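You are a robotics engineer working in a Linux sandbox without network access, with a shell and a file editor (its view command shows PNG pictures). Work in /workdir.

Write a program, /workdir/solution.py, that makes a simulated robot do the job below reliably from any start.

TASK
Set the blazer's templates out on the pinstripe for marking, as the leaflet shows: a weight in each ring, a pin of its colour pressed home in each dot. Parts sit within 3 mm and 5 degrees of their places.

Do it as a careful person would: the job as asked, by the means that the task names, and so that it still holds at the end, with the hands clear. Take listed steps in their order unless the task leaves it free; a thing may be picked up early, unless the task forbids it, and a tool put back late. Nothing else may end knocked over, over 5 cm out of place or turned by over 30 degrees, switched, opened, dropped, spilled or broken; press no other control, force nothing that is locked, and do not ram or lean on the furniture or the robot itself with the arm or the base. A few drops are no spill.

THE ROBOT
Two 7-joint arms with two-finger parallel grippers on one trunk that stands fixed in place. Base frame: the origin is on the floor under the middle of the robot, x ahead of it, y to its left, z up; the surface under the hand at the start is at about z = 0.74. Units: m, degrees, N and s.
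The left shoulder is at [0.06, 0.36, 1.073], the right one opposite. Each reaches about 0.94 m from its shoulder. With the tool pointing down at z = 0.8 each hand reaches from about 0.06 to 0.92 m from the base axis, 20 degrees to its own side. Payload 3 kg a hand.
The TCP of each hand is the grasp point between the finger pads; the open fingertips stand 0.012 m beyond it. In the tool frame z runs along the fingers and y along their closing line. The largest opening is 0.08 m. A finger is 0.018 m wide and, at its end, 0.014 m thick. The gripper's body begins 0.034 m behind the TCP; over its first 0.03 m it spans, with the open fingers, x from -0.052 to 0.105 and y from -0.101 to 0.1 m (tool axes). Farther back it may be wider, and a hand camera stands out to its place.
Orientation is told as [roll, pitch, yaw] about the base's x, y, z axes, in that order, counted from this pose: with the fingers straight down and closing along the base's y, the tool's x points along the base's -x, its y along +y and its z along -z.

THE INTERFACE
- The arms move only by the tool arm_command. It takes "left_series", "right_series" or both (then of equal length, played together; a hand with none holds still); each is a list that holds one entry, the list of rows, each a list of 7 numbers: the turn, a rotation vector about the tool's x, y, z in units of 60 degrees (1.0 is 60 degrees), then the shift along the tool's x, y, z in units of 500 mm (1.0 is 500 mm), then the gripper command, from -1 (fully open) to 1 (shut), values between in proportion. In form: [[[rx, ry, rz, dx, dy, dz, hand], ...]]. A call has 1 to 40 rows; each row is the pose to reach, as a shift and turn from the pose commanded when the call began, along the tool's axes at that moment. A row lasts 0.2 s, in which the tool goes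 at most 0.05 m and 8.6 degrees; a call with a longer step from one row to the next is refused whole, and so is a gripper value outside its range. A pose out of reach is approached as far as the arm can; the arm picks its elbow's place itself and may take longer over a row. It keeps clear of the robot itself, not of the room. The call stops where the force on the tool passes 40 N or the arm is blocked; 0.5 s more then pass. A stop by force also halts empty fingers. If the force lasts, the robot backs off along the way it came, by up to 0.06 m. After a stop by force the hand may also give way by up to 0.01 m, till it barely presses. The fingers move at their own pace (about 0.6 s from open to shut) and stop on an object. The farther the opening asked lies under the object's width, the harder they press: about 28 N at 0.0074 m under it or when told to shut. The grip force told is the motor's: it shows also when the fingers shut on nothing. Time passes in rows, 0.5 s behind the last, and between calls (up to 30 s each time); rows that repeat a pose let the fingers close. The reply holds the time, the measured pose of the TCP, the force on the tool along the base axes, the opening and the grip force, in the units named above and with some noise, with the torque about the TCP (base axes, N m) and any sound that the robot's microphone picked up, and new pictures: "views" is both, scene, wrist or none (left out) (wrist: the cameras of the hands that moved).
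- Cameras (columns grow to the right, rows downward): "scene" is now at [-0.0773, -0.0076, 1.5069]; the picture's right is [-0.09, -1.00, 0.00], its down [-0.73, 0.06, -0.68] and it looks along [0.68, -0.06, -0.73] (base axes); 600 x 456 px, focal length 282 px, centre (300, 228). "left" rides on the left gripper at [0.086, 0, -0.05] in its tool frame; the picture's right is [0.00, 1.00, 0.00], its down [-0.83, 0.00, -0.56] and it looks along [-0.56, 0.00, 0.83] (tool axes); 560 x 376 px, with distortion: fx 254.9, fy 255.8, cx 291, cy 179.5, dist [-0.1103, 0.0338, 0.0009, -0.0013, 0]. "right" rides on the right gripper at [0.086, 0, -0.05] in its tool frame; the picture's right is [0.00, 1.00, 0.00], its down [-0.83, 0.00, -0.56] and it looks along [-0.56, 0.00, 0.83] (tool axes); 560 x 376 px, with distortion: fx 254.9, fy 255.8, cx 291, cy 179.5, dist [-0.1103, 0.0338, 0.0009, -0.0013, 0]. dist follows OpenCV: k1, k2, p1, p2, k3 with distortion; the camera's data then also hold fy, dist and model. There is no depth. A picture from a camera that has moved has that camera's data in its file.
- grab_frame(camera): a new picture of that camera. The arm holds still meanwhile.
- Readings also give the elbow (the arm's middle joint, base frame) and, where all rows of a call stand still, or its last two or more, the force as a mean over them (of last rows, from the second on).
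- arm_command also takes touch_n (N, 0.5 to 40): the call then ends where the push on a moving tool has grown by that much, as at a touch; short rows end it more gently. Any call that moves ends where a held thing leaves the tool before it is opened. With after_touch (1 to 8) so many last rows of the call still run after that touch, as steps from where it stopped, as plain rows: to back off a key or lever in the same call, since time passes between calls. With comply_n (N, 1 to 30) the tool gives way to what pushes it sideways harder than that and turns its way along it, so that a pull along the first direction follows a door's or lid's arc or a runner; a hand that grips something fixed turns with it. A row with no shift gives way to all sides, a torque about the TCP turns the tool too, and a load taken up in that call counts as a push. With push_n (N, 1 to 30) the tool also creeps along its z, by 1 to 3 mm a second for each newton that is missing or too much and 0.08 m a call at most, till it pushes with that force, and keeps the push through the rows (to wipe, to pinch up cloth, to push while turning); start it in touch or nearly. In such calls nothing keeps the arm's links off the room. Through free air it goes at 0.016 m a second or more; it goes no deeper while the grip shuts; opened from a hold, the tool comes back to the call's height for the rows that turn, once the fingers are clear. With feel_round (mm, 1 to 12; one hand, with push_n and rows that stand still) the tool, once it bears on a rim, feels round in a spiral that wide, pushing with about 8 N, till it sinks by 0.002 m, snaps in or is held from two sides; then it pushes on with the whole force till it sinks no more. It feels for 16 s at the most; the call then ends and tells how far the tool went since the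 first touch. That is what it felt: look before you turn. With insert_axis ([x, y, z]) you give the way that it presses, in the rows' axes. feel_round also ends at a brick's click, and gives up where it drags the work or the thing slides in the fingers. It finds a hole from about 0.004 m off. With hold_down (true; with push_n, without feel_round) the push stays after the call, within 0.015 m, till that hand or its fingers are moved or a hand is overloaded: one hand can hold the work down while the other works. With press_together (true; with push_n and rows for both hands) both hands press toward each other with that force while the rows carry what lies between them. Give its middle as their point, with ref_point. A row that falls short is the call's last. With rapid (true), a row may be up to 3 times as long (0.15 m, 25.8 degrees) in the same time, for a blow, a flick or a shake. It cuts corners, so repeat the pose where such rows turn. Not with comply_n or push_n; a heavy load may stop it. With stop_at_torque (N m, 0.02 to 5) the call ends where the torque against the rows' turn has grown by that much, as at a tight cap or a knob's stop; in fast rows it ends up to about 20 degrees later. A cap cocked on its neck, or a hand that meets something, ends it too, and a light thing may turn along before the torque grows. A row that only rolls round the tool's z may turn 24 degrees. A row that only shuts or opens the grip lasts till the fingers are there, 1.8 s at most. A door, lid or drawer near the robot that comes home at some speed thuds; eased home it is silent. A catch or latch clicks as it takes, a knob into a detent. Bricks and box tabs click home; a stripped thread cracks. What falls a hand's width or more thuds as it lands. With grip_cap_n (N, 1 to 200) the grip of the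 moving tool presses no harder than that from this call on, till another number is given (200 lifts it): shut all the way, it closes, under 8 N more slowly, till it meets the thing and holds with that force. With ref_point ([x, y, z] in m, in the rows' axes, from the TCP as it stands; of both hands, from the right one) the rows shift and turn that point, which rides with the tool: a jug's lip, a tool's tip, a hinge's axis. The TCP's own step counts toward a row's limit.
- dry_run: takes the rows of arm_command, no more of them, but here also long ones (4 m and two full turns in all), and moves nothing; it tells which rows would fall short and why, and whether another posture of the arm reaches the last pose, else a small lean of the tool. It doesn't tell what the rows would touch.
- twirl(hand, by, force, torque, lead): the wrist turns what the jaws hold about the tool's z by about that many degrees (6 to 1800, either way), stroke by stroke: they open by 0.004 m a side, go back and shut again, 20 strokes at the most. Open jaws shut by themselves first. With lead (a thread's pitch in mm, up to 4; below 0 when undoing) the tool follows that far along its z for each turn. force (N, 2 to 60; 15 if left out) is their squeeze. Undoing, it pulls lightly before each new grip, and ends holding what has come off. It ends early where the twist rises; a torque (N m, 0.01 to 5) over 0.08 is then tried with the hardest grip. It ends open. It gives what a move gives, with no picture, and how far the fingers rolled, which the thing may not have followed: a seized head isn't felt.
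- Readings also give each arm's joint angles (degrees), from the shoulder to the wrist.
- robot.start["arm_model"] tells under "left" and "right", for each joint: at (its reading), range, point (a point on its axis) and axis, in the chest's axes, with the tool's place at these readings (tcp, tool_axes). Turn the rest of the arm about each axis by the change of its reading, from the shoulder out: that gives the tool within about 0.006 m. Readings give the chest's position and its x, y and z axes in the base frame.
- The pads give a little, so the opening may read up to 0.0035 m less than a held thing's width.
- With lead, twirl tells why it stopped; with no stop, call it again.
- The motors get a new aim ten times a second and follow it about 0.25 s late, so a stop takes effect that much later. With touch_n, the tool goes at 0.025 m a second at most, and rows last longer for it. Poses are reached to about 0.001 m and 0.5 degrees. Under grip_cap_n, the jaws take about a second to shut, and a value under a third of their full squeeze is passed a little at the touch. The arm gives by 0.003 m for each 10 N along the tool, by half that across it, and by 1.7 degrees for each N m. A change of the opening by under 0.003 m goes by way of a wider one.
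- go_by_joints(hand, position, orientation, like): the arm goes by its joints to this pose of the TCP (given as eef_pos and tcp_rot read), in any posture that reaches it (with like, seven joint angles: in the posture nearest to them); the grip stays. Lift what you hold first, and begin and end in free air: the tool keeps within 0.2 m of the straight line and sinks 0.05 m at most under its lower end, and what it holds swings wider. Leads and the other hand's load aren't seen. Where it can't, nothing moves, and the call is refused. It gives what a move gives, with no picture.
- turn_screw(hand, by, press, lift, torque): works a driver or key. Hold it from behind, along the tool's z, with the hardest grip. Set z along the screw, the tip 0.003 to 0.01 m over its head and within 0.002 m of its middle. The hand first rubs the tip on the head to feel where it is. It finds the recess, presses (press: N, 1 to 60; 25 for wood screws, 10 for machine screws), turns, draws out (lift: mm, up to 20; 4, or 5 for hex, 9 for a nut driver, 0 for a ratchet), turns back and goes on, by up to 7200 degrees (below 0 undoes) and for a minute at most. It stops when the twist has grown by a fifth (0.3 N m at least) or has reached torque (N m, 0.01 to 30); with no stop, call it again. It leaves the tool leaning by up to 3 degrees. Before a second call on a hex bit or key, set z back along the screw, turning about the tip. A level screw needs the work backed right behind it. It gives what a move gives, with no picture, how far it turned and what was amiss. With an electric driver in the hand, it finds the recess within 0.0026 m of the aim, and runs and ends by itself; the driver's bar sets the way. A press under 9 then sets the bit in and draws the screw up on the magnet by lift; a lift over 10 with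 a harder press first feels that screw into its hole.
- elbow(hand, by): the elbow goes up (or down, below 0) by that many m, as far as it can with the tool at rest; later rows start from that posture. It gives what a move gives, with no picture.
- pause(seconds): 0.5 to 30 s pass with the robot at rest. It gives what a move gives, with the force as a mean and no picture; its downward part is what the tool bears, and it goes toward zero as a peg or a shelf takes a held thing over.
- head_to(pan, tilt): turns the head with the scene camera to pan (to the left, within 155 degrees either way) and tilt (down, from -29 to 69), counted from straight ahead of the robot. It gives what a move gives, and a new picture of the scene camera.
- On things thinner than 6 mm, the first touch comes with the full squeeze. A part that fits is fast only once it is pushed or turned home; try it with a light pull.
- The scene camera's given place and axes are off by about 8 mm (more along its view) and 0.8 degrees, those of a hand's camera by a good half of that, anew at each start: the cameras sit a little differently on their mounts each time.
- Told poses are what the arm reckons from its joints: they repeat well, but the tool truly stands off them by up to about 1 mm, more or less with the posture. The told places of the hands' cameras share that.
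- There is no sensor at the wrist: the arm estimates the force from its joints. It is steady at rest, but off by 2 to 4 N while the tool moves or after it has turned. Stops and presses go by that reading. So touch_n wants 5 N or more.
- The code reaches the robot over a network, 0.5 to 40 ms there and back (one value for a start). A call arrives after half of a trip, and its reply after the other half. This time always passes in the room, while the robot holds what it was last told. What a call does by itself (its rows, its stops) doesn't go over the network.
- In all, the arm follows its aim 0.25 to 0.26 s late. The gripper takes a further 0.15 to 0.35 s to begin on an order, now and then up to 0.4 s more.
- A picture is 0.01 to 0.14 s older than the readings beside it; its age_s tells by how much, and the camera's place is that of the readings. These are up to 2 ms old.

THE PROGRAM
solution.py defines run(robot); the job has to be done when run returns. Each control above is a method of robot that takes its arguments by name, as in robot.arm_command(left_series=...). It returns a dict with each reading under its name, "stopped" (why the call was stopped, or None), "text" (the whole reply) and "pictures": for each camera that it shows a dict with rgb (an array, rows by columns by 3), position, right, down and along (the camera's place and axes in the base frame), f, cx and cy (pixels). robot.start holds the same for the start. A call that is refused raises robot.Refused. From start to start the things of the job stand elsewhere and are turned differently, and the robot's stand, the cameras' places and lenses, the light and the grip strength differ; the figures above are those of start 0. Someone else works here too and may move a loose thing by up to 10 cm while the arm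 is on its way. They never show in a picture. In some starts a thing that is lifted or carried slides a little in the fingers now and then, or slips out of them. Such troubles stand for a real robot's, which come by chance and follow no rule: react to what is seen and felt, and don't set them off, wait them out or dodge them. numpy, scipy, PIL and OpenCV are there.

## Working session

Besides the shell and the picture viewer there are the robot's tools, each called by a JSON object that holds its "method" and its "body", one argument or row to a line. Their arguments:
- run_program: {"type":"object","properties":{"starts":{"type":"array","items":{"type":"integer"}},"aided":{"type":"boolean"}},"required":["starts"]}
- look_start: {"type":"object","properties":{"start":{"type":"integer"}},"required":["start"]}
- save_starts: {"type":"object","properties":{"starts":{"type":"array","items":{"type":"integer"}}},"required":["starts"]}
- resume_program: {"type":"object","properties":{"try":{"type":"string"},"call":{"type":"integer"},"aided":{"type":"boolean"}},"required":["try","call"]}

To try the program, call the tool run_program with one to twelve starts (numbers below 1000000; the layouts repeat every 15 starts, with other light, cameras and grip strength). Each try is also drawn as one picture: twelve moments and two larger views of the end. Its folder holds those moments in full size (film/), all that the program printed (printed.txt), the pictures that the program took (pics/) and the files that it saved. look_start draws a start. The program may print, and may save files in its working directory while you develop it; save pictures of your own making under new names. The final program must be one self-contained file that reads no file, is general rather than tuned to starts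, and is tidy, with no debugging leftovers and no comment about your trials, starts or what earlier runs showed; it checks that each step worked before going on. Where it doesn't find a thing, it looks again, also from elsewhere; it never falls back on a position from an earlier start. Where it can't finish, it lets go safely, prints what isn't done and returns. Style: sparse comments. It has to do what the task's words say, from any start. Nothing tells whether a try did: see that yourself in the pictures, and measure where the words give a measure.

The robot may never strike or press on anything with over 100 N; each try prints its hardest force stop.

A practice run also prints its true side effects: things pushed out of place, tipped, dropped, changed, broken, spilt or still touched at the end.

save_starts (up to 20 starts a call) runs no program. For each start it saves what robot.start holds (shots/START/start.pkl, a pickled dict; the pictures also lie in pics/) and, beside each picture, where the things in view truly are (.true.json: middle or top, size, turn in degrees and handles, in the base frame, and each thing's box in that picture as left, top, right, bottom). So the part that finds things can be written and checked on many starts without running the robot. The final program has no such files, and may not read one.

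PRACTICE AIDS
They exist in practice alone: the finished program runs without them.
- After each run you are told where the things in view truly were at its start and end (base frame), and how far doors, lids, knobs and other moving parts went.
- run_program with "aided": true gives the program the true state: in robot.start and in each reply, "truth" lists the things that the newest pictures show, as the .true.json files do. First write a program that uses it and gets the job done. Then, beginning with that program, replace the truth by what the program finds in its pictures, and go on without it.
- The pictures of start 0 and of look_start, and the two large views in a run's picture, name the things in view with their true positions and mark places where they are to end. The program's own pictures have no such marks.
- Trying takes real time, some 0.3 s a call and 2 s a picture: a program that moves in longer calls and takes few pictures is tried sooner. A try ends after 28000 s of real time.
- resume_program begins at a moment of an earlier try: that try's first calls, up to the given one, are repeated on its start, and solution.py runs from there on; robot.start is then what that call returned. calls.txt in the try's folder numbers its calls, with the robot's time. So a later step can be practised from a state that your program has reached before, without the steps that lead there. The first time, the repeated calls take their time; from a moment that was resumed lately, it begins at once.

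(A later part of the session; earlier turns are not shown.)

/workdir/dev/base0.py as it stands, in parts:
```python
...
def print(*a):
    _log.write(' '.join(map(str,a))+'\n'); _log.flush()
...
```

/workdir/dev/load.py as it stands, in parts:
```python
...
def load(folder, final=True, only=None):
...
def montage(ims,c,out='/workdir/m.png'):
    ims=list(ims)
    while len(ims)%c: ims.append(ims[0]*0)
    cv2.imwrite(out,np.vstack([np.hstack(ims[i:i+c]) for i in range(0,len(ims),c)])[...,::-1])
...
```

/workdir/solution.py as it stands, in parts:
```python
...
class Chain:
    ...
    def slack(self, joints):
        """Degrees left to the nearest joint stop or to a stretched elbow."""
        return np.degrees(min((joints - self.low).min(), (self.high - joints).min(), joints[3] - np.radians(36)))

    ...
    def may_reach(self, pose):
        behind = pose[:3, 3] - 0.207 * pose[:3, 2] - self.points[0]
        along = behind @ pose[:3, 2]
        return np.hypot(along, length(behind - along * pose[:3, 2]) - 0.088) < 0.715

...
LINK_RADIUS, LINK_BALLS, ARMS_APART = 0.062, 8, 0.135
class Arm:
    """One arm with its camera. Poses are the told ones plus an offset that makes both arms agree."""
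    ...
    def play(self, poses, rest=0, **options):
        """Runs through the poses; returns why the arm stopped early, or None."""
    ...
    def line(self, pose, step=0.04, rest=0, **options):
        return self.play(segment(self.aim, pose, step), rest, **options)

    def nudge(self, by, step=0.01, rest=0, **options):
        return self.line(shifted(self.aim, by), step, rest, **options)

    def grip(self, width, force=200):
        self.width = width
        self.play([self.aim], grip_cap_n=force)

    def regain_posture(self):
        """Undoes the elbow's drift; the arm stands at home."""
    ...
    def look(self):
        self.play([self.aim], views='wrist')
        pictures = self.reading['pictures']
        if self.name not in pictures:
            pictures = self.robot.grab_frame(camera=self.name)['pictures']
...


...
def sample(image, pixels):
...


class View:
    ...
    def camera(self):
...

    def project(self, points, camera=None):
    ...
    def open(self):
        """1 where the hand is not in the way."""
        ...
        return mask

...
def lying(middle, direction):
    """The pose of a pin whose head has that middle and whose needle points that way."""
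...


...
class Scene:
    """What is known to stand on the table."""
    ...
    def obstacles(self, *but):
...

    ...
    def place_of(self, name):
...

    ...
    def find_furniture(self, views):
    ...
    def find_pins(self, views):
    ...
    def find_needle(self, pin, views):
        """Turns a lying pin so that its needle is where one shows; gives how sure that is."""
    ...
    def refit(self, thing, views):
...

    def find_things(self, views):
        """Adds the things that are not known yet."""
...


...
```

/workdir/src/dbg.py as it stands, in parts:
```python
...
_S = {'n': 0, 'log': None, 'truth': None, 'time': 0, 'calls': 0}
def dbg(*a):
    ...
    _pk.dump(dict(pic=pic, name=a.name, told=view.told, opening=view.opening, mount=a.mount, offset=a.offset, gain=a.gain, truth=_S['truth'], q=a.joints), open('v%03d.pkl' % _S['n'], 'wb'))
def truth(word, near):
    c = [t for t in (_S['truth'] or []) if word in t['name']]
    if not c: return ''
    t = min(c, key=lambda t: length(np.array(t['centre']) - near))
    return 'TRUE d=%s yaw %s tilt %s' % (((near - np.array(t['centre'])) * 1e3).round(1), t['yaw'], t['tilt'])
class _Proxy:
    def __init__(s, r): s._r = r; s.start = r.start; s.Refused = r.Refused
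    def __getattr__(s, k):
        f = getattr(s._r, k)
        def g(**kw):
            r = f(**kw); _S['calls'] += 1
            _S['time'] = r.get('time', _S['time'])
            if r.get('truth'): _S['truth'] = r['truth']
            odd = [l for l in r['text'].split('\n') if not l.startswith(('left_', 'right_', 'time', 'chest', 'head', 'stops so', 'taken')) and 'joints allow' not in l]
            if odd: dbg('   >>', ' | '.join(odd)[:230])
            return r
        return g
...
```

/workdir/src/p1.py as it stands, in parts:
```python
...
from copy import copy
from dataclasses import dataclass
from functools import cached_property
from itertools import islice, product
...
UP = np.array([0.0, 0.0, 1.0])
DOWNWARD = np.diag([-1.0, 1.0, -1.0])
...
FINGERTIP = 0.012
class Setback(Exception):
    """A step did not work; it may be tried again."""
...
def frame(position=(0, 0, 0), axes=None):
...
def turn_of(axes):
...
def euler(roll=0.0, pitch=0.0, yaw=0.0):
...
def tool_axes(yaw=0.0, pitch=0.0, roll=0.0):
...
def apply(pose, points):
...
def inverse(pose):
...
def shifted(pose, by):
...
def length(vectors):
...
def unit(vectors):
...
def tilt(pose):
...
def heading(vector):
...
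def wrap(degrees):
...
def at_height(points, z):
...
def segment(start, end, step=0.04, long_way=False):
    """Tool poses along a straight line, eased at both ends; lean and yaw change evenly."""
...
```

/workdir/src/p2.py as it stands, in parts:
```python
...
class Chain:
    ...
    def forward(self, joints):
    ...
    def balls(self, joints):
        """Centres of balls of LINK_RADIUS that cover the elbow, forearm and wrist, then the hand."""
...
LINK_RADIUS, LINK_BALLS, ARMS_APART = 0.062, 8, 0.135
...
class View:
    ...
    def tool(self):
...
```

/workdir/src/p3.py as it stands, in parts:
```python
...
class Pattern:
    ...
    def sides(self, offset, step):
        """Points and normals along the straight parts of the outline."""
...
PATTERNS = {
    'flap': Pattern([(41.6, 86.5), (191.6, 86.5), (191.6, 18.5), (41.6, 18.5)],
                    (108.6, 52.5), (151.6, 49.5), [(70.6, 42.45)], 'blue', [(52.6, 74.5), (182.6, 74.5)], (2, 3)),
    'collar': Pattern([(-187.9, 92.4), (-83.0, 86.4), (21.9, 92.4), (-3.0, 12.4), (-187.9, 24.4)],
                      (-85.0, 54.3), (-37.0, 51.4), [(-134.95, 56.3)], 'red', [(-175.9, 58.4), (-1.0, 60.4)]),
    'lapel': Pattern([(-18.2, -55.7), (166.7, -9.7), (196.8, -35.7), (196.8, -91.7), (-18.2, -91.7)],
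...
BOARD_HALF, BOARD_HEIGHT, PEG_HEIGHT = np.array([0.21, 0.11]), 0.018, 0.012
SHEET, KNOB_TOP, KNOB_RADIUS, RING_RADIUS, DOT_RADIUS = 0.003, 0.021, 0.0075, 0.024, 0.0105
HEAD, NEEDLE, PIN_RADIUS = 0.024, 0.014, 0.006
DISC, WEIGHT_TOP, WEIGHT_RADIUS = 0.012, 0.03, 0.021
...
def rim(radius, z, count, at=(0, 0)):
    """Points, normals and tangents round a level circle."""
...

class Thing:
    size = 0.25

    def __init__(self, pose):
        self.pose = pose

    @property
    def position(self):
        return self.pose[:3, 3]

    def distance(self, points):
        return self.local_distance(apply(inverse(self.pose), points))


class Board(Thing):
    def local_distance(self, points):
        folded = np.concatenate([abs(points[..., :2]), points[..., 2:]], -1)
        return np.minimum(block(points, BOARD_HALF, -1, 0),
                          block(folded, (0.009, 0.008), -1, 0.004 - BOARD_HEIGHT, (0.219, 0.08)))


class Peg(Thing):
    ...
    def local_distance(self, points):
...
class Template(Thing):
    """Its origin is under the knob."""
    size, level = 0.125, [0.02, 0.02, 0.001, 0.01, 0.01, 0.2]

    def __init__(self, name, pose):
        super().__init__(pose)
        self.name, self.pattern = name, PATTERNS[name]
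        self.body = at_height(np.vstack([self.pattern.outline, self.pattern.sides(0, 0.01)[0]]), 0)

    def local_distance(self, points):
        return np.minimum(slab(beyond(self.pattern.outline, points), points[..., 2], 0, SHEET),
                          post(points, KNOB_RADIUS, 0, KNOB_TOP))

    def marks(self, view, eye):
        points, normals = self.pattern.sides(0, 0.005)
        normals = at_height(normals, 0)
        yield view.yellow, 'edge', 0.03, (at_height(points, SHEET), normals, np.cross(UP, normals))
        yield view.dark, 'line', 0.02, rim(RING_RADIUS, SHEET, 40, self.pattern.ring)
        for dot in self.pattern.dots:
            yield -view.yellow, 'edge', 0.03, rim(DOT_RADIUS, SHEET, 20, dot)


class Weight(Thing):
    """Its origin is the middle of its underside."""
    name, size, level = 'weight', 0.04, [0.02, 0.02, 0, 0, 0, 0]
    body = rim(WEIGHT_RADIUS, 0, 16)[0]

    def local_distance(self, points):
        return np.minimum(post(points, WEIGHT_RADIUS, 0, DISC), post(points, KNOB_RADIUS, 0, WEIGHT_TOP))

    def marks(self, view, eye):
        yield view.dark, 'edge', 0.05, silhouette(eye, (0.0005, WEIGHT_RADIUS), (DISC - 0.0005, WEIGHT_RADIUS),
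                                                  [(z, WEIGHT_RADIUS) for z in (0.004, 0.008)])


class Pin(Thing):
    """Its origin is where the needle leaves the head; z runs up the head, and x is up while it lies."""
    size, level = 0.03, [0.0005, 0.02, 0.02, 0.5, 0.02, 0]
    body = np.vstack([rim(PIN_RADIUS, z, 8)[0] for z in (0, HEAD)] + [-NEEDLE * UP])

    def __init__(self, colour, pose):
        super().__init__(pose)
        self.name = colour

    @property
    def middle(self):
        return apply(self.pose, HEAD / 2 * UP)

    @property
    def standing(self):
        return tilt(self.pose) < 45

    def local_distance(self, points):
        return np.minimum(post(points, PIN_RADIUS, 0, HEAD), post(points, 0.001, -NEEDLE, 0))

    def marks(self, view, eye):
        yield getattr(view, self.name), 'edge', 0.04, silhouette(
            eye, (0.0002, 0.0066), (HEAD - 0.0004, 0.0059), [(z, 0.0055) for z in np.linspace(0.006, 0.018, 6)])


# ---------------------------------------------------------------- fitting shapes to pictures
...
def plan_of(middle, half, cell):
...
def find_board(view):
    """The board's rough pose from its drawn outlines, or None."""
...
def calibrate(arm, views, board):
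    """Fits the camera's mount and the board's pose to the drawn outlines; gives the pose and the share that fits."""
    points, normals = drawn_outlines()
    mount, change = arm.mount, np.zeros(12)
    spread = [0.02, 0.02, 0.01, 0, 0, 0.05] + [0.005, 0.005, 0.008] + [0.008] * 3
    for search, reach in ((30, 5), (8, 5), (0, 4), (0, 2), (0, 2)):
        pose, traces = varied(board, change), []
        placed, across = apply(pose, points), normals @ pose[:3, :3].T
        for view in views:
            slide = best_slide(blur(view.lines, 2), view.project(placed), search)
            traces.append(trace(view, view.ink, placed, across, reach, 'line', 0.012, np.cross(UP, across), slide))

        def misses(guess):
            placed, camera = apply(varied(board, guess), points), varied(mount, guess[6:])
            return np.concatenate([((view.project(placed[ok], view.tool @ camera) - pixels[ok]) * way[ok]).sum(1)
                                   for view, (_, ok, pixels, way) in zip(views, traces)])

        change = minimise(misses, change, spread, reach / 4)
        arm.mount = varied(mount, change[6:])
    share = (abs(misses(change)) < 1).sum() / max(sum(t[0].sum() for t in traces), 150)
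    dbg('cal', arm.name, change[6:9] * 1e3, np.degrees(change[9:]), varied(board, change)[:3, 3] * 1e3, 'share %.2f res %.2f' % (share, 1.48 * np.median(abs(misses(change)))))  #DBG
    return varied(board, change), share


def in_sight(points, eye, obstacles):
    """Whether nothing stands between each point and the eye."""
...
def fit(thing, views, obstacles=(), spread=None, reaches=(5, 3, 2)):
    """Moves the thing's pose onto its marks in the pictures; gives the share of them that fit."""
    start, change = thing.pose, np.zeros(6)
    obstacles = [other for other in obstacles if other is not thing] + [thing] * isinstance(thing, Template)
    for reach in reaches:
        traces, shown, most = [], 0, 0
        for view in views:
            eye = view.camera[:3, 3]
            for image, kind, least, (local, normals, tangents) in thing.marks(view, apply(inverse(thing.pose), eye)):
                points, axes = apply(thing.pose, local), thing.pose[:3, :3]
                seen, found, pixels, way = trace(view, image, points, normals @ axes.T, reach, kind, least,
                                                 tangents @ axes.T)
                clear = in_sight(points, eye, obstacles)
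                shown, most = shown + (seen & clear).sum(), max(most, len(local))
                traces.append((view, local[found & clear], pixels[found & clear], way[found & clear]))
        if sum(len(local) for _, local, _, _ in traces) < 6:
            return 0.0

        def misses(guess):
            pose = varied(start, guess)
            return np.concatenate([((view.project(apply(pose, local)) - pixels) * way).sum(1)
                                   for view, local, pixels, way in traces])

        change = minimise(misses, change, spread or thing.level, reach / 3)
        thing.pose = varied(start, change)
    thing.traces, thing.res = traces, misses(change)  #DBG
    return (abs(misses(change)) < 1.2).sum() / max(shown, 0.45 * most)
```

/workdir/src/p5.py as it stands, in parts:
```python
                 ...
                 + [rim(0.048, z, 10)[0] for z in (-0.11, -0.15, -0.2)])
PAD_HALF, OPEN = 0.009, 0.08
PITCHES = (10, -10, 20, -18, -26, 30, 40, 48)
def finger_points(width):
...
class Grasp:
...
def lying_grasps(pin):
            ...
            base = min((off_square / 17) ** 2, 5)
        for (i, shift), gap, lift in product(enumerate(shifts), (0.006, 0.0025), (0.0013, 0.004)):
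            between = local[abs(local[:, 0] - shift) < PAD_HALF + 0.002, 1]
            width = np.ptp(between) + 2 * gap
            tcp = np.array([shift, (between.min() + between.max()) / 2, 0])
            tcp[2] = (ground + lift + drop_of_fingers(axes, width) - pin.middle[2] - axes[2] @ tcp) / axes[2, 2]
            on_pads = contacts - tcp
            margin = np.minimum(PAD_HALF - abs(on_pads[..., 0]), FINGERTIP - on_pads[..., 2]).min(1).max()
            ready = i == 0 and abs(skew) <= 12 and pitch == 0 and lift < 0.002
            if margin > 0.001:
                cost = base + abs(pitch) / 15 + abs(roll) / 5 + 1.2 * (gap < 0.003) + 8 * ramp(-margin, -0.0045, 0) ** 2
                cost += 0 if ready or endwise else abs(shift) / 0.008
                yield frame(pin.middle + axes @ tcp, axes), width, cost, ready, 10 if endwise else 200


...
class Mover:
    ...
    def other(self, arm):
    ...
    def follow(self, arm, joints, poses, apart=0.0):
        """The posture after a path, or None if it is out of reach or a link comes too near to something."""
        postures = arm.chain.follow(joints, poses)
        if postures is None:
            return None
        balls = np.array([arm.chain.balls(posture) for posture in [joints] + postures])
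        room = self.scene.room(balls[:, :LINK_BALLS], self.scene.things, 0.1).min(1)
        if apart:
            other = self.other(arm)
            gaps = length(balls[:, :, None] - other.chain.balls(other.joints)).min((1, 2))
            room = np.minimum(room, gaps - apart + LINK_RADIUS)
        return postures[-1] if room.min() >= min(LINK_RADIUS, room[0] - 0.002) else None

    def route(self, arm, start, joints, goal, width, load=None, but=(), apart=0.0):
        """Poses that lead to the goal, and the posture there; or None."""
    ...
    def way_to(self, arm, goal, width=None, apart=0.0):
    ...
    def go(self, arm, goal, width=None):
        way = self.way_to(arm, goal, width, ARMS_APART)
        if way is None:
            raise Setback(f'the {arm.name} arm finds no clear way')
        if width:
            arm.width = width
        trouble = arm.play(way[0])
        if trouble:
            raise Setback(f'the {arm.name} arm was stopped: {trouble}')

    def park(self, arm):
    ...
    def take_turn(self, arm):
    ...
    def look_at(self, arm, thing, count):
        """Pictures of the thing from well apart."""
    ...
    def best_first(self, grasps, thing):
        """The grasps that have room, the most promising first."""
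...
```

```bash
cd /workdir && cat > src/p6.py <<'E'
# ---------------------------------------------------------------- getting to know the table

def camera_pose(arm, position, yaw, pitch):
    axes = tool_axes(yaw, pitch)
    return frame(position - axes @ arm.mount[:3, 3], axes)


def balance(arm, colours):
    grey = np.median(colours, 0) + 1.0
    arm.gain = (grey.mean() / grey).astype(np.float32)


def travel(arm, pose):
    trouble = arm.line(pose)
    if trouble and trouble != 'out of reach':
        raise Setback(f'the {arm.name} arm was stopped: {trouble}')


def study_board(arm):
    """Finds the board and calibrates the arm's camera on it; gives the board's pose and the pictures."""
    for x, y in ((0.5, 0.05), (0.45, 0.25), (0.4, -0.05), (0.6, 0.15)):
        travel(arm, camera_pose(arm, np.array([x, arm.side * y, 1.04]), 0, 18))
        views = [arm.look()]
        colours = views[0].raw[:240].reshape(-1, 3)
        balance(arm, colours[colours.min(1) >= np.percentile(colours.min(1), 88)])
        board = find_board(views[0])
        if board is None:
            continue
        for dx, dy, dz, yaw, pitch in ((0, 0.08, 0.085, -45, 0), (-0.05, -0.05, 0.09, 10, -15), (0, 0.04, 0.11, 90, 0),
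                                       (-0.02, 0.02, 0.11, 170, 0), (-0.02, 0, 0.12, 170, 30)):
            travel(arm, frame(board[:3, 3] + [dx, arm.side * dy, dz], tool_axes(-arm.side * yaw, pitch)))
            views.append(arm.look())
        board, share = calibrate(arm, views, board)
        if share > 0.75:
            cloth = apply(board, plan_of(0, BOARD_HALF - 0.02, 0.01).reshape(-1, 3))
            spots = [(view, view.project(cloth)) for view in views]
            balance(arm, np.vstack([np.transpose([sample(plane, pixels[sample(view.open, pixels) > 0.99])
                                                  for plane in view.smooth]) for view, pixels in spots]))
            travel(arm, arm.home)
            return board, views
    raise Setback('the pinstripe was not found')


# ---------------------------------------------------------------- the job

@dataclass(eq=False)
class Step:
    label: str
    name: str
    goal: np.ndarray
    thing: Thing = None  # what has been seen to sit there
    failures: int = 0


def leaflet_steps(scene):
    def on(name, point):
        return scene.place_of(name) @ frame([*point, SHEET])

    return ([Step(f'{name} template', name, scene.place_of(name)) for name in PATTERNS]
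            + [Step(f'{pattern.colour} pin in the {name}', pattern.colour, on(name, dot))
               for name, pattern in sorted(PATTERNS.items(), key=lambda item: item[1].colour) for dot in pattern.dots]
            + [Step(f'weight on the {name}', 'weight', on(name, pattern.ring)) for name, pattern in PATTERNS.items()])


class Job(Mover):
    def __init__(self, robot):
        super().__init__([Arm(robot, 'right'), Arm(robot, 'left')], None)
        self.steps, self.doubt = [], 0
        self.chance = np.random.default_rng(0)

    # -------- looking

    def get_ready(self):
        for arm in self.arms:
            travel(arm, arm.home)
            arm.regain_posture()
        boards, views = zip(*(study_board(arm) for arm in self.arms))
        mean = np.mean(boards, 0)
        for arm, board in zip(self.arms, boards):
            arm.offset = mean[:3, 3] - board[:3, 3]
            arm.aim = shifted(arm.aim, arm.offset)
        self.scene = Scene(frame(mean[:3, 3], euler(yaw=heading(mean[:3, 0]))))
        self.steps = leaflet_steps(self.scene)
        overview = self.survey()
        self.scene.find_furniture(overview + [views[0][0], views[1][0]])
        self.scene.find_things(overview + views[0] + views[1])
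        show(self.scene)  #DBG

    def survey(self, scatter=0.0):
        views = []
        places = [(0.17, 0.11, 170, 34), (0.04, 0.33, 0, 10), (-0.13, 0.35, 0, 20), (-0.28, 0.15, 0, 20)]
        for arm in self.arms:
            self.take_turn(arm)
            for dx, dy, yaw, pitch in [(-0.1, 0.05, 0, 18)] * (scatter > 0) + places:
                eye = self.scene.board.position + [dx, arm.side * dy, 0.28]
                pose = camera_pose(arm, eye + scatter * self.chance.uniform(-1, 1, 3) * [1, 1, 0], -arm.side * yaw, pitch)
                for inward in (0, 0.04, 0.08):
                    nearer = shifted(pose, inward * unit(at_height(arm.home[:3, 3] * [1, 0.5, 1] - eye, 0)))
                    if self.room([nearer], OPEN)[0] > 0.02 and self.way_to(arm, nearer, OPEN, ARMS_APART):
                        self.go(arm, nearer, OPEN)
                        views.append(arm.look())
                        break
        return views

    def look_round(self):
        """Forgets the loose things and finds them anew."""
        views = self.survey(0.035)
        self.scene.things = [step.thing for step in self.steps if step.thing]
        self.scene.find_things(views)
        show(self.scene)  #DBG

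    def loose(self):
        return [thing for thing in self.scene.things if all(step.thing is not thing for step in self.steps)]

    def nearer_arm(self, thing):
        return min(self.arms, key=lambda arm: length(arm.chain.points[0] - thing.position)
                   - 0.08 * (not np.allclose(arm.aim, arm.home, atol=0.01)))

    def study_pin(self, pin):
        arm = self.nearer_arm(pin)
        views = self.look_at(arm, pin, 2)
        share = self.scene.refit(pin, views)
        dbg('study', share, told(pin))  #DBG
        if share < 0.55:
            raise Setback(f'a {pin.name} pin is no longer where it was')
        pin.sure = self.scene.find_needle(pin, views) > 0.3
        dbg('needle', getattr(pin, 'needle', None), told(pin))  #DBG

    def sits(self, step, thing, views):
        """Whether the pictures show the thing in the step's place."""
        sheet, pin = isinstance(thing, Template), isinstance(thing, Pin)
        spread = [0.01, 0.01, 0.003, 0.05, 0.05, 0.1 * sheet] if sheet or pin else None
        share = fit(thing, views, self.scene.obstacles(), spread, (7, 4, 2, 2))
        miss = inverse(step.goal) @ thing.pose
        dbg('sits', step.label, 'share %.2f' % share, miss[:3, 3] * 1e3, 'tilt %.1f yaw %.1f' % (tilt(miss), heading(miss[:3, 0])), told(thing))  #DBG
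        return (share > 0.5 and length(miss[:2, 3]) < 0.002 and miss[2, 3] < 0.002
                and tilt(miss) < (5 if pin else 2) and not (sheet and abs(heading(miss[:3, 0])) > 2))

    # -------- taking and putting down

    def goals_at(self, step):
        yaws = [0] if step.name in PATTERNS else range(0, 360, 15)
        return [(0, step.goal @ frame(axes=euler(yaw=yaw))) for yaw in yaws]

    def goals_aside(self, thing, hold):
        """Free places in front of the board that both hands reach. A pin is laid down there."""
        axes = thing.pose[:3, :3]
        if isinstance(thing, Pin) and abs(hold[2, 2]) > 0.9:
            axes = tool_axes(pitch=50) @ hold[:3, :3]
        hand = frame(axes=axes) @ inverse(hold)
        depth = min((thing.body @ axes[2]).min(), apply(hand, finger_points(0.04))[:, 2].min() - 0.001)
        lengthwise = heading(axes[:, 2]) if isinstance(thing, Pin) else heading(axes[:, 1])
        goals = []
        for ahead, y, yaw in product((0.18, 0.22, 0.26), np.linspace(-0.18, 0.18, 7), range(0, 360, 30)):
            spot = np.array([self.scene.board.position[0] - ahead, y, self.scene.table - depth])
            goal = frame(spot, euler(yaw=yaw - lengthwise) @ axes)
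            room = self.scene.room(apply(goal, thing.body), [thing], 0.07).min()
            if room > 0.015 and spot[0] > self.scene.low[0] + thing.size:
                goals.append((10 * ahead + 8 * abs(y) + abs(wrap(2 * yaw)) / 90 - 60 * room, goal))
        return goals

    def choose_goal(self, arm, thing, hold, goals, start, joints):
        """The best of the poses to which the arm can bring the thing, or None."""
        options = [Grasp(arm, goal @ inverse(hold), 0.03, cost) for cost, goal in goals]
        for option in options:
            option.cost += 0.4 * length(turn_of(start[:3, :3].T @ option.pose[:3, :3])) + self.doubt * self.chance.random()
        options = [option for option in options if arm.chain.may_reach(option.pose)]
        for option in islice(self.best_first(options, thing), 12):
            above = shifted(option.pose, HOVER * UP)
            way = self.route(arm, start, joints, above, 0.015, apply(hold, thing.body), [thing])
            posture = way and self.follow(arm, way[1], segment(above, option.pose))
            if posture is not None and arm.chain.slack(posture) > 8:
                return option.pose @ hold
        return None

    def can_pin(self, arm, pin, step):
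        hold = frame(0.026 * UP, DOWNWARD)
        return self.choose_goal(arm, pin, hold, self.goals_at(step), arm.aim, arm.joints) is not None

    def choose_grasp(self, thing, step):
        """The best grasp that leads on to the step's place or, failing that, to a place aside."""
        flat_pin = isinstance(thing, Pin) and not thing.standing
        kind = lying_grasps if flat_pin else standing_grasps if isinstance(thing, Pin) else knob_grasps
        grasps = [Grasp(arm, *found) for found in kind(thing) for arm in self.arms if arm.chain.may_reach(found[0])]
        givers = [arm for arm in self.arms
                  if step and (not flat_pin or thing.sure and self.can_pin(self.other(arm), thing, step))]
        grasps = ([grasp for grasp in grasps if grasp.ready and grasp.arm in givers]
                  + [replace(grasp, ready=False, cost=grasp.cost + 3) for grasp in grasps])
        for grasp in grasps:
            turning = length(turn_of(grasp.arm.aim[:3, :3].T @ grasp.pose[:3, :3]))
            grasp.cost += 0.15 * turning + self.doubt * self.chance.random()
        for grasp in islice(self.best_first(grasps, thing), 500):
            above = shifted(grasp.pose, 0.045 * thing.way_out)
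            way = self.way_to(grasp.arm, above, grasp.width)
            posture = way and self.follow(grasp.arm, way[1], segment(above, grasp.pose))
            if posture is None or self.room(segment(above, grasp.pose, 0.008), grasp.width, but=[thing]).min() < 0:
                continue
            hold = inverse(grasp.pose) @ thing.pose
            if not grasp.ready or flat_pin or self.choose_goal(
                    grasp.arm, thing, hold, self.goals_at(step), above, way[1]) is not None:
                dbg('grasp', thing.name, grasp.arm.name, 'cost %.1f room %.1f w %.0f yaw %.0f lean %.0f' % (grasp.cost, grasp.room * 1e3, grasp.width * 1e3, heading(-grasp.pose[:3, 0]), 180 - tilt(grasp.pose)), grasp.ready)  #DBG
                return grasp
        raise Setback(f'no hand can get at the {thing.name}')

    def lower(self, arm, pose, slow=0.005, touch=9):
        """Goes to the pose, the last part slowly, till it touches something; gives the way that is left."""
        way = arm.aim[:3, 3] - pose[:3, 3]
        near = shifted(pose, unit(way) * min(slow, length(way)))
        stopped = arm.play(segment(arm.aim, near, 0.005) + segment(near, pose, 0.0015), touch_n=touch)
        return length(arm.pose[:3, 3] - pose[:3, 3]) if stopped else 0.0

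    def pick(self, thing, step=None):
        if isinstance(thing, Pin):
            self.study_pin(thing)
        for _ in range(3):
            grasp = self.choose_grasp(thing, step)
            arm, seen = grasp.arm, copy(thing)
            self.take_turn(arm)
            self.go(arm, shifted(grasp.pose, 0.045 * thing.way_out), max(grasp.width, 0.045))
            view = arm.look()
            share = fit(seen, [view], self.scene.obstacles(thing), thing.sliding, (7, 4, 2))
            moved = at_height(seen.position - thing.position, 0)
            dbg('hover', 'share %.2f' % share, moved * 1e3, told(seen))  #DBG
            if share < 0.55:
                if not thing.shows_in(view, self.scene.obstacles(thing)):
                    raise Setback(f'the {thing.name} is no longer where it was')
                break
            thing.pose = seen.pose
            if length(moved) < 0.0025:
                grasp.pose = shifted(grasp.pose, moved)
                break
        else:
            raise Setback(f'the {thing.name} keeps moving')
        arm.grip(grasp.width)
        left = self.lower(arm, grasp.pose)
        if left > 0.0025:
            raise Setback(f'the fingers met something beside the {thing.name}')
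        if left:
            arm.nudge(0.001 * UP)
        arm.grip(0, grasp.force)
        dbg('gripped', arm.opening, arm.force)  #DBG
        if arm.opening < 0.007:
            raise Setback(f'the fingers missed the {thing.name}')
        arm.held, arm.hold = thing, inverse(arm.pose) @ thing.pose
        self.scene.things.remove(thing)
        free = shifted(arm.aim, 0.016 * thing.way_out)
        if arm.play(segment(arm.aim, free, 0.003) + segment(free, shifted(free, 0.02 * UP), 0.01)):
            raise Setback(f'the {thing.name} did not come up')
        self.check_hold(arm)
        return grasp

    def check_hold(self, arm):
        if arm.opening < 0.007:
            raise Setback(f'the {arm.held.name} slipped out')

    def measure_hold(self, arm):
        """Looks how the thing sits in the fingers."""
        view, thing = arm.look(), arm.held
        self.check_hold(arm)
        thing.pose = view.tool @ arm.hold
        share = fit(thing, [view], spread=thing.in_hand, reaches=(12, 6, 3, 2))
        dbg('in hand', thing.name, 'share %.2f' % share, arm.hold[:3, 3] * 1e3, (inverse(view.tool) @ thing.pose)[:3, 3] * 1e3, 'turn', np.degrees(turn_of((inverse(view.tool) @ thing.pose @ inverse(arm.hold))[:3, :3])), told(thing))  #DBG
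        if share > 0.45:
            arm.hold = inverse(view.tool) @ thing.pose
        return share > 0.45

    def bring(self, arm, goals):
        """Carries the thing to just above the best of the goals, and gives that goal."""
        goal = self.choose_goal(arm, arm.held, arm.hold, goals, arm.aim, arm.joints)
        if goal is None:
            raise Setback(f'the {arm.held.name} cannot be brought there')
        self.take_turn(arm)
        self.go(arm, shifted(goal @ inverse(arm.hold), HOVER * UP))
        return goal

    def release(self, arm):
        thing, arm.held = arm.held, None
        thing.pose = arm.pose @ arm.hold
        arm.grip(min(arm.opening + 0.014, OPEN))
        arm.nudge(0.04 * UP, 0.008)
        self.scene.things.append(thing)

    def put_aside(self, arm):
        thing = arm.held
        goal = self.bring(arm, self.goals_aside(thing, arm.hold))
        self.lower(arm, goal @ inverse(arm.hold))
        self.release(arm)
        if isinstance(thing, Pin):
            thing.pose = lying(at_height(thing.middle, self.scene.table + PIN_RADIUS), heading(-thing.pose[:3, 2]))
            views = self.look_at(arm, thing, 1)
            self.scene.things.remove(thing)
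            self.scene.find_pins(views)

    def lay(self, arm, step):
        """Sets a template on its pegs or a weight in its ring."""
        goal = self.bring(arm, self.goals_at(step))
        sheet = isinstance(arm.held, Template)
        for _ in range(6):
            if not self.measure_hold(arm) and sheet:
                break
            above = shifted(goal @ inverse(arm.hold), HOVER * UP)
            change = length(apply(above, arm.load) - apply(arm.aim, arm.load)).max()
            arm.line(above, 0.005)
            if change < 0.005:
                left = self.lower(arm, goal @ inverse(arm.hold), 0.014 if sheet else 0.006, 8)
                dbg('laid', left, arm.force, (arm.pose[:3, 3] - (goal @ inverse(arm.hold))[:3, 3]) * 1e3)  #DBG
                if left < 0.003:
                    return self.release(arm)
                arm.line(above, 0.005)
        raise Setback(f'the {step.label} would not go down')

    # -------- pins

    def hand_over(self, giver):
        """The other hand takes the pin by the top of its head."""
        taker, pin = self.other(giver), giver.held
        giver.hold = frame(giver.hold[:3, 3] * [1, 0, 1], euler(pitch=-90))
        hold = frame((HEAD + FINGERTIP - 0.011) * UP, euler(roll=180))
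        self.park(taker)
        for height, ahead, y in product((0.08, 0.11, 0.15), (0.17, 0.21), (0, 0.06, -0.06)):
            offer = frame([self.scene.board.position[0] - ahead, y, self.scene.table + height],
                          tool_axes(-giver.side * 90, -45))
            meeting = offer @ giver.hold @ inverse(hold)
            if self.room([offer, meeting], 0.03).min() > 0.01 and self.way_to(giver, offer):
                break
        self.go(giver, offer)
        self.go(taker, meeting @ frame(-0.13 * UP), 0.034)
        taker.line(meeting @ frame(-0.025 * UP), 0.025)
        views = [giver.look(), taker.look()]
        self.check_hold(giver)
        pin.pose = views[0].tool @ giver.hold
        share = fit(pin, views, spread=[0.002, 0.001, 0.002, 0.03, 0.03, 0], reaches=(7, 4, 2))
        dbg('offer', 'share %.2f' % share, giver.hold[:3, 3] * 1e3, (inverse(views[0].tool) @ pin.pose)[:3, 3] * 1e3, np.degrees(turn_of((inverse(views[0].tool) @ pin.pose @ inverse(giver.hold))[:3, :3])), told(pin))  #DBG
        if self.lower(taker, giver.pose @ giver.hold @ inverse(hold)) > 0.003:
            raise Setback('the hands met')
        taker.grip(0)
        dbg('taken', taker.opening, taker.force)  #DBG
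        if taker.opening < 0.008:
            raise Setback('the second hand missed the pin')
        giver.held, taker.held, taker.hold = None, pin, inverse(taker.pose) @ giver.pose @ giver.hold
        taker.hold[1, 3] = 0
        giver.grip(0.034)
        giver.line(giver.aim @ frame(-0.13 * UP), 0.02)
        self.check_hold(taker)
        return taker

    def press_in(self, arm, step):
        goal = self.bring(arm, self.goals_at(step))
        self.measure_hold(arm)
        for dx, dy in ((0, 0), (1.3, 0), (-1.3, 0), (0, 1.3), (0, -1.3), (2.5, 0), (-2.5, 0)):
            home = goal @ inverse(arm.hold) @ frame([dx / 1000, dy / 1000, 0])
            lag = np.zeros(3)
            for height in (0.018, 0.0165, 0.015, 0.0135):
                arm.line(shifted(home, height * UP + lag), 0.003)
                lag += 0.7 * at_height(home[:3, 3] - arm.pose[:3, 3], 0)
            f0 = arm.force
            for height in np.arange(0.012, -0.009, -0.001):
                arm.line(shifted(home, height * UP + lag), 0.003)
                dbg('  down %.0f' % (height * 1e3), (arm.pose[:3, 3] - home[:3, 3]) * 1e3, arm.force - f0)
                if (arm.force - f0)[2] > (12 if arm.pose[2, 3] - home[2, 3] > 0.007 else 22):
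                    break
            self.measure_hold(arm) if 0 else arm.look()
            dbg(told(arm.held))
            if arm.pose[2, 3] - home[2, 3] < 0.005:
                arm.nudge(0.005 * UP)
                return self.release(arm)
            arm.line(shifted(home, 0.019 * UP + lag), 0.003)
        raise Setback('the needle found no hole')

    # -------- the steps

    def in_the_way(self, step, thing):
        there = copy(thing)
        there.pose = step.goal
        return [other for other in self.loose() if other is not thing and there.distance(
            at_height(apply(other.pose, other.body), there.position[2] + 0.001)).min() < 0.004]

    def attempt(self, step):
        """Takes one thing a stage nearer to finishing the step."""
        things = [thing for thing in self.loose() if thing.name == step.name]
        if not things:
            raise Setback(f'nothing was found for the {step.label}')
        front = self.scene.board.position - [0.18, 0, 0]
        thing = min(things, key=lambda each: min(length(each.position - step.goal[:3, 3]), length(each.position - front))
                    + 0.05 * self.doubt * self.chance.random())
        blocking = self.in_the_way(step, thing)
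        grasp = self.pick(blocking[0]) if blocking else self.pick(thing, step)
        arm = grasp.arm
        if not grasp.ready:
            return self.put_aside(arm)
        if isinstance(thing, Pin):
            arm = arm if thing.standing else self.hand_over(arm)
            self.press_in(arm, step)
        else:
            self.lay(arm, step)
        if self.sits(step, thing, self.look_at(arm, thing, 2)):
            step.thing = thing

    def recover(self):
        """Brings both hands clear and empty."""
        for arm in sorted(self.arms, key=lambda each: each.held is not None):
            if arm.held and arm.opening < 0.007:
                arm.held = None
            if not arm.held:
                arm.grip(min(max(arm.width, arm.opening + 0.01), OPEN))
            if length(arm.aim[:3, 3] - self.other(arm).aim[:3, 3]) < 0.14:
                arm.line(arm.aim @ frame(-0.12 * UP), 0.02)
            arm.nudge(max(self.scene.table + 0.09 - arm.aim[2, 3], 0) * UP)
        for arm in self.arms:
            if arm.held:
                self.put_aside(arm)

    def work(self):
        self.get_ready()
        for step in self.steps:
            for tries in range(8):
                if step.thing or step.failures > 1:
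                    break
                dbg('=====', step.label)  #DBG
                self.doubt = step.failures
                try:
                    for arm in self.arms:
                        self.park(arm)
                    self.attempt(step)
                except Setback as setback:
                    dbg('SETBACK', setback)  #DBG
                    step.failures += 1
                    self.recover()
                    self.look_round()


def run(robot):
    Job(robot).work()
E
python - <<'E'
s=open('/workdir/src/p1.py').read()
s=s.replace("import dataclass\n","import dataclass, replace\n")
open('/workdir/src/p1.py','w').write(s)
s=open('/workdir/src/p5.py').read()
s=s.replace("PAD_HALF, OPEN = 0.009, 0.08","PAD_HALF, OPEN, HOVER = 0.009, 0.08, 0.02").replace("abs(skew) <= 12","abs(skew) <= 6")
open('/workdir/src/p5.py','w').write(s)
s=open('/workdir/src/p3.py').read()
s=s.replace('''class Thing:
    size = 0.25
''','''class Thing:
    size, way_out = 0.25, UP
''')
s=s.replace('''        return self.local_distance(apply(inverse(self.pose), points))
''','''        return self.local_distance(apply(inverse(self.pose), points))

    def shows_in(self, view, obstacles):
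        """Whether the thing's colour is where its face should be, as far as that is in sight."""
        colour, points = self.face(view)
        pixels = view.project(points)
        shown = in_sight(points, view.camera[:3, 3], obstacles) & (sample(view.open, pixels) > 0.99)
        return sample(colour.astype(np.float32), pixels)[shown].sum() >= 0.8 * shown.sum()
''')
s=s.replace('''    size, level = 0.125, [0.02, 0.02, 0.001, 0.01, 0.01, 0.2]
''','''    size = 0.125
    sliding, in_hand = [0.02, 0.02, 0.0003, 0.004, 0.004, 0.2], [0.005, 0.005, 0.003, 0.05, 0.05, 0.1]
''')
s=s.replace('''    def marks(self, view, eye):
        points, normals = self.pattern''','''    def face(self, view):
        return view.card > 0.15, apply(self.pose, at_height(self.pattern.sides(-0.002, 0.005)[0], SHEET))

    def marks(self, view, eye):
        points, normals = self.pattern''')
s=s.replace('''    name, size, level = 'weight', 0.04, [0.02, 0.02, 0, 0, 0, 0]
''','''    name, size = 'weight', 0.04
    sliding, in_hand = [0.02, 0.02, 0, 0, 0, 0], [0.003, 0.003, 0.0005, 0.01, 0.01, 0]
''')
s=s.replace('''    def marks(self, view, eye):
        yield view.dark, 'edge', 0.05''','''    def face(self, view):
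        return view.black, apply(self.pose, np.vstack([rim(radius, DISC, 16)[0] for radius in (0.012, 0.018)]))

    def marks(self, view, eye):
        yield view.dark, 'edge', 0.05''')
s=s.replace('''    size, level = 0.03, [0.0005, 0.02, 0.02, 0.5, 0.02, 0]
''','''    size, sure = 0.03, False
    in_hand = [0.001, 0.001, 0.001, 0.015, 0.015, 0]
''')
s=s.replace('''        return tilt(self.pose) < 45
''','''        return tilt(self.pose) < 45

    @property
    def way_out(self):
        return self.pose[:3, 2] if self.standing else UP

    @property
    def sliding(self):
        return [0.01, 0.01, 0, 0, 0, 0] if self.standing else [0.0003, 0.02, 0.02, 0.5, 0.02, 0]
''')
s=s.replace('''    def marks(self, view, eye):
        yield getattr(view, self.name)''','''    def face(self, view):
        axis = apply(self.pose, np.outer(np.linspace(0.002, HEAD - 0.002, 10), UP))
        return getattr(view, self.name) > 0.1, axis + PIN_RADIUS * unit(view.camera[:3, 3] - axis)

    def marks(self, view, eye):
        yield getattr(view, self.name)''')
s=s.replace("spread or thing.level","spread or thing.sliding")
open('/workdir/src/p3.py','w').write(s)
s=open('/workdir/src/dbg.py').read()
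a=s.index("def truth(");b=s.index("class _Proxy")
s=s[:a]+'''def told(th):
    if isinstance(th,Template): ol=th.pattern.outline; c=apply(th.pose,[*(ol.min(0)+ol.max(0))/2,0.0105]); y=heading(th.pose[:3,0])
    elif isinstance(th,Weight): c=apply(th.pose,0.015*UP); y=None
    else: c=apply(th.pose,0.005*UP); y=None if th.standing else heading(-th.pose[:3,2])-90
    T = [t for t in (_S['truth'] or []) if th.name in t['name']]
    o = '@%s t%.0f' % ((c * 1e3).round().astype(int), tilt(th.pose))
    if not T: return o
    t = min(T, key=lambda t: length(np.array(t['centre']) - c))
    return o + ' ERR %s%s t%s' % (((c - np.array(t['centre'])) * 1e3).round(1), '' if y is None else ' y%.0f' % wrap(y - t['yaw']), t['tilt'])
def show(sc):
    dbg('scene', len(sc.things), len(sc.fixtures), ' '.join('%s%s' % (t.name[:3], (t.position[:2] * 1e3).round().astype(int)) for t in sc.things))
'''+s[b:]
open('/workdir/src/dbg.py','w').write(s)
E
cat > mk.sh <<'E'
cd /workdir; cat src/p[1-6].py src/dbg.py > solution.py; python -c "import solution"
E
sh mk.sh
```

```text
(no output)
```

{"method": "run_program", "body": {
  "starts": [8],
  "aided": true
}}

```text
start 8: the program crashed; ended at 377 s after 160 calls; force stops 1, the hardest at 40 N; side effects: mk pin1 is still touched; picture: runs/009_start8/film.png
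truly, at the start (base frame, m): collar template middle [0.546, 0.229, 0.752], turned -163.0 degrees; cloth weight middle [0.788, 0.255, 0.755], turned -119.0 degrees; flap template middle [0.663, 0.374, 0.75], turned 0.0 degrees; cloth weight middle [0.768, 0.16, 0.755], turned 67.0 degrees; cuff template middle [0.59, -0.474, 0.75], turned 143.0 degrees; cloth weight middle [0.782, 0.081, 0.755], turned -95.0 degrees; lapel template middle [0.619, -0.321, 0.75], turned 174.0 degrees; cloth weight middle [0.777, -0.019, 0.755], turned -154.0 degrees; red marking pin middle [0.731, -0.172, 0.746], turned 8.0 degrees; blue marking pin middle [0.693, -0.102, 0.765], turned 153.0 degrees; blue marking pin middle [0.756, -0.353, 0.746], turned 163.0 degrees; red marking pin middle [0.606, -0.102, 0.765], turned 27.0 degrees; red marking pin middle [0.874, -0.326, 0.746], turned -102.0 degrees; leaflet middle [0.924, -0.035, 0.873], turned -90.0 degrees
truly, at the end (base frame, m): collar template middle [0.662, 0.048, 0.768], turned -90.0 degrees; cloth weight middle [0.788, 0.255, 0.755], turned -119.0 degrees; flap template middle [0.662, -0.153, 0.768], turned -90.0 degrees; cloth weight middle [0.768, 0.16, 0.755], turned 67.0 degrees; cuff template middle [0.557, 0.074, 0.768], turned -90.0 degrees; cloth weight middle [0.782, 0.081, 0.755], turned -95.0 degrees; lapel template middle [0.559, -0.124, 0.768], turned -90.0 degrees; cloth weight middle [0.777, -0.019, 0.755], turned -154.0 degrees; blue marking pin middle [0.439, 0.091, 0.902], turned -112.0 degrees; blue marking pin middle [0.756, -0.353, 0.746], turned 163.0 degrees; red marking pin middle [0.606, -0.102, 0.765], turned 27.0 degrees; red marking pin middle [0.874, -0.326, 0.746], turned -102.0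 degrees; small button back middle [0.55, 0.49, 0.747], turned 164.0 degrees
Traceback (most recent call last):
  File "solution.py", line 1683, in work
    self.attempt(step)
    ~~~~~~~~~~~~^^^^^^
  File "solution.py", line 1652, in attempt
    self.press_in(arm, step)
    ~~~~~~~~~~~~~^^^^^^^^^^^
  File "solution.py", line 1607, in press_in
    goal = self.bring(arm, self.goals_at(step))
  File "solution.py", line 1531, in bring
    self.take_turn(arm)
    ~~~~~~~~~~~~~~^^^^^
  File "solution.py", line 1209, in take_turn
    self.park(self.other(arm))
    ~~~~~~~~~^^^^^^^^^^^^^^^^^
  File "solution.py", line 1204, in park
    self.go(arm, arm.home)
    ~~~~~~~^^^^^^^^^^^^^^^
  File "solution.py", line 1195, in go
    raise Setback(f'the {arm.name} arm finds no clear way')
<run_path>.Setback: the right arm finds no clear way

During handling of the above exception, another exception occurred:

Traceback (most recent call last):
  File "solution.py", line 1735, in run
    _run(_Proxy(robot))
    ~~~~^^^^^^^^^^^^^^^
  File "solution.py", line 1692, in run
    Job(robot).work()
    ~~~~~~~~~~~~~~~^^
  File "solution.py", line 1687, in work
    self.recover()
    ~~~~~~~~~~~~^^
  File "solution.py", line 1670, in recover
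    self.put_aside(arm)
    ~~~~~~~~~~~~~~^^^^^
  File "solution.py", line 1544, in put_aside
    goal = self.bring(arm, self.goals_aside(thing, arm.hold))
  File "solution.py", line 1531, in bring
    self.take_turn(arm)
    ~~~~~~~~~~~~~~^^^^^
  File "solution.py", line 1209, in take_turn
    self.park(self.other(arm))
    ~~~~~~~~~^^^^^^^^^^^^^^^^^
  File "solution.py", line 1204, in park
    self.go(arm, arm.home)
    ~~~~~~~^^^^^^^^^^^^^^^
  File "solution.py", line 1195, in go
    raise Setback(f'the {arm.name} arm finds no clear way')
<run_path>.Setback: the right arm finds no clear way
```

```bash
cd /workdir && cut -c1-210 runs/009_start8/log.txt | sed -n '8,/CRASH/p' | tr -s ' '; wc -l src/*.py
```

```text
 105 c45 v20 scene 13 12 lap[ 609 -310] fla[654 374] col[548 227] cuf[ 586 -471] wei[777 -18] wei[782 81] wei[768 160] wei[788 255] red[ 880 -326] red[ 731 -167] red[ 606 -103] blu[ 754 -357] blu[ 694 -103]
 105 c45 v20 ===== flap template
 120 c50 v22 study 0.9625 @[ 694 -103 764] t0 ERR [ 0.8 -0.5 -1.1] t0
 120 c50 v22 needle None @[ 694 -103 764] t0 ERR [ 0.8 -0.5 -1.1] t0
 120 c50 v22 grasp blue right cost 3.4 room 9.9 w 28 yaw -60 lean 0 False
 123 c52 v23 hover share 1.00 [ 0.06 -0.64 0. ] @[ 694 -103 764] t0 ERR [ 0.9 -1.2 -1.1] t0
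 129 c55 v23 gripped 0.0114 [1.5 2.36 1.06]
 145 c62 v24 ===== flap template
 149 c63 v24 grasp flap left cost 0.0 room 26.0 w 40 yaw -0 lean 0 True
 153 c65 v25 hover share 1.00 [-0.19 0.65 0. ] @[662 374 751] t0 ERR [-0.9 0.3 0.9] y0 t0
 159 c68 v25 gripped 0.0144 [1.08 0.53 0.92]
 167 c71 v26 in hand flap share 0.84 [-0.01 0.25 17.67] [ 0.48 0.45 18.13] turn [ 1.72 -0.01 -0.25] @[ 663 -151 788] t2 ERR [ 1. 0.7 -0.2] y0 t0
 172 c73 v26 laid 0.0 [0.7 0.7 1.7] [ 0.77 -0.25 0.64]
 183 c79 v28 sits flap template share 0.98 [ 1.23 0.09 -0.9 ] tilt 0.5 yaw -0.1 @[ 663 -153 767] t0 ERR [ 0.7 0.2 -0.6] y-0 t0
 183 c79 v28 ===== collar template
 188 c80 v28 grasp collar left cost 0.1 room 17.3 w 40 yaw 30 lean 0 True
 191 c82 v29 hover share 1.00 [ 0.08 -0.04 0. ] @[545 229 752] t1 ERR [-0.7 -0.4 -0.4] y0 t2
 198 c85 v29 gripped 0.0147 [ 0.07 -0.12 -0.02]
 210 c88 v30 in hand collar share 1.00 [ 0.19 0.53 18.27] [ 0.5 -0.26 18.47] turn [0.96 0.16 0.86] @[662 48 788] t1 ERR [-0.6 -0.2 -0.3] y0 t1
 215 c90 v30 laid 0.0 [-0.2 0.2 0.2] [ 0.16 -0.14 0.07]
 242 c98 v32 sits collar template share 0.99 [-0.1 0.05 -0.62] tilt 0.7 yaw -0.0 @[662 48 768] t1 ERR [ 0.3 0.1 -0.4] y0 t0
 242 c98 v32 ===== lapel template
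 250 c100 v32 grasp lapel right cost 0.0 room 26.0 w 40 yaw -0 lean 0 True
 254 c102 v33 hover share 1.00 [-0.63 -0.73 0. ] @[ 618 -321 751] t0 ERR [-1. 0.2 0.6] y0 t0
 260 c105 v33 gripped 0.0147 [-2.14 0.23 0.43]
 268 c108 v34 in hand lapel share 1.00 [-0.03 -0.44 17.06] [-0.05 0.15 17.25] turn [-0.31 -0.07 -0.19] @[ 558 -124 788] t0 ERR [ 0.4 -0.1 -0.2] y0 t0
 273 c110 v34 laid 0.0 [1.7 0.3 0.1] [-0.61 0.02 0.29]
 281 c116 v36 sits lapel template share 0.98 [-0.13 -0.55 -0.44] tilt 0.3 yaw 0.0 @[ 559 -124 768] t0 ERR [-0.1 -0.3 -0.3] y0 t0
 281 c116 v36 ===== cuff template
 286 c118 v36 grasp cuff right cost 0.1 room 21.3 w 40 yaw 50 lean 0 True
 290 c120 v37 hover share 0.94 [-0.12 -1.2 0. ] @[ 589 -474 750] t0 ERR [-0.7 -0.4 0.3] y-0 t0
 296 c123 v37 gripped 0.0144 [-0.65 -0.61 -0.8 ]
 305 c126 v38 in hand cuff share 0.62 [-0.6 -0.25 17.42] [ 0.69 -0.68 17.34] turn [-0.39 -1.35 -0.38] @[560 75 788] t2 ERR [ 3.2 1.2 -0.4] y0 t0
 309 c128 v38 laid 0.0 [3.3 1. 4.2] [ 1.1 -0.22 0.95]
 318 c134 v40 sits cuff template share 0.93 [0.95 0.5 0.13] tilt 1.5 yaw -0.2 @[559 74 768] t1 ERR [ 2. -0.2 0.4] y-0 t0
 318 c134 v40 ===== blue pin in the flap
 331 c139 v42 study 0.9 @[382 4 746] t89 ERR [ 0.4 -0.9 -0.2] y2 t90
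 331 c139 v42 needle (np.float64(1.574295649461415), np.float64(0.011980151571060662)) @[382 4 746] t89 ERR [ 0.4 -0.9 -0.2] y2 t90
 331 c139 v42 grasp blue right cost 0.0 room 26.0 w 24 yaw 5 lean 0 True
 340 c142 v43 hover share 0.88 [-0.74 0.57 0. ] @[382 5 746] t89 ERR [-0.3 -0.4 -0.1] y1 t90
 347 c145 v43 >> stopped in row 1 (right hand): the force on the tool passed its limit at 40 N (the readings are from after the stop); the commanded pose is now the measured one
 347 c145 v43 gripped 0.0111 [ 0.29 -0.14 3.21]
 362 c151 v45 offer share 0.61 [0.28 0. 7.72] [1.07 0.04 6.91] [-0. -2.14 -1.52] @[440 8 818] t43 ERR [0.8 0. 0.2] t46
 367 c153 v45 taken 0.0111 [-0.4 0.11 1.06]
 370 c155 v45 >> the right forearm leant on something, up to 58 N | stopped in row 5 (right hand): the arm was blocked (forearm on something outside); the commanded pose is now the measured one
 370 c155 v45 SETBACK the right arm finds no clear way
 373 c157 v45 >> the right forearm leant on something, up to 70 N | hardest press of base, trunk or arm so far: 64 N | stopped in row 3 (right hand): the arm was blocked (forearm on something outside); the 
 374 c158 v45 >> hardest press of base, trunk or arm so far: 64 N
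 376 c159 v45 >> hardest press of base, trunk or arm so far: 64 N
 377 c160 v45 >> hardest press of base, trunk or arm so far: 64 N
 377 c160 v45 CRASH Traceback (most recent call last):
   29 src/collect.py
   46 src/dbg.py
  120 src/p1.py
  291 src/p2.py
  376 src/p3.py
  243 src/p4.py
  229 src/p5.py
  433 src/p6.py
 1767 total
```

```bash
cd /workdir/dev && python - <<'E'
from load import *
r,arms,V,T=load('/workdir/runs/009_start8'); v=V[43]; a=v.arm; print(a.name,np.degrees(v.q))
seg=segment(v.tool,v.tool@frame(-0.13*UP),0.02)
for q in [v.q]+a.chain.follow(v.q,seg): print(a.chain.balls(q)[:6,1]-LINK_RADIUS, a.chain.forward(q)[1][3])
print(np.degrees(V[44].q))
def draw(v,th,z=3,half=70):
    c=v.project(th.position).astype(int); x0,y0=np.clip(c-half,0,[560-2*half,376-2*half])
    im=cv2.resize(v.raw[y0:y0+2*half,x0:x0+2*half],None,fx=z,fy=z,interpolation=cv2.INTER_CUBIC); return im
ims=[V[i].raw for i in (25,37,39,42,43,44)]
montage(ims,3)
E
cp /workdir/runs/009_start8/film.png /tmp/f.png; python -c "
import cv2; i=cv2.imread('/tmp/f.png'); print(i.shape)"; ls /workdir/runs/009_start8/film
```

```text
right [-28.4  53.7  48.7 138.6 -58.   -9.1 -27.8]
[-0.45 -0.56 -0.48 -0.41 -0.32 -0.24] [ 0.34 -0.44  1.22]
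[-0.46 -0.56 -0.49 -0.42 -0.32 -0.24] [ 0.34 -0.45  1.22]
[-0.48 -0.58 -0.51 -0.43 -0.34 -0.25] [ 0.33 -0.47  1.22]
[-0.51 -0.6  -0.54 -0.45 -0.35 -0.26] [ 0.32 -0.49  1.22]
[-0.53 -0.62 -0.56 -0.47 -0.37 -0.27] [ 0.31 -0.51  1.22]
[-0.55 -0.64 -0.58 -0.49 -0.38 -0.28] [ 0.29 -0.53  1.22]
[-0.57 -0.65 -0.6  -0.51 -0.4  -0.29] [ 0.28 -0.55  1.22]
[-0.59 -0.67 -0.62 -0.53 -0.41 -0.3 ] [ 0.27 -0.57  1.22]
[-0.61 -0.68 -0.64 -0.54 -0.42 -0.31] [ 0.25 -0.58  1.22]
[-0.62 -0.69 -0.65 -0.55 -0.43 -0.32] [ 0.24 -0.59  1.21]
[  53.6   15.   -19.8  140.8   97.4   40.6 -142.4]
(1000, 1280, 3)
00_0s.png
01_20s.png
02_50s.png
03_69s.png
04_91s.png
05_113s.png
06_145s.png
07_172s.png
08_210s.png
09_254s.png
10_324s.png
11_377s.png
```

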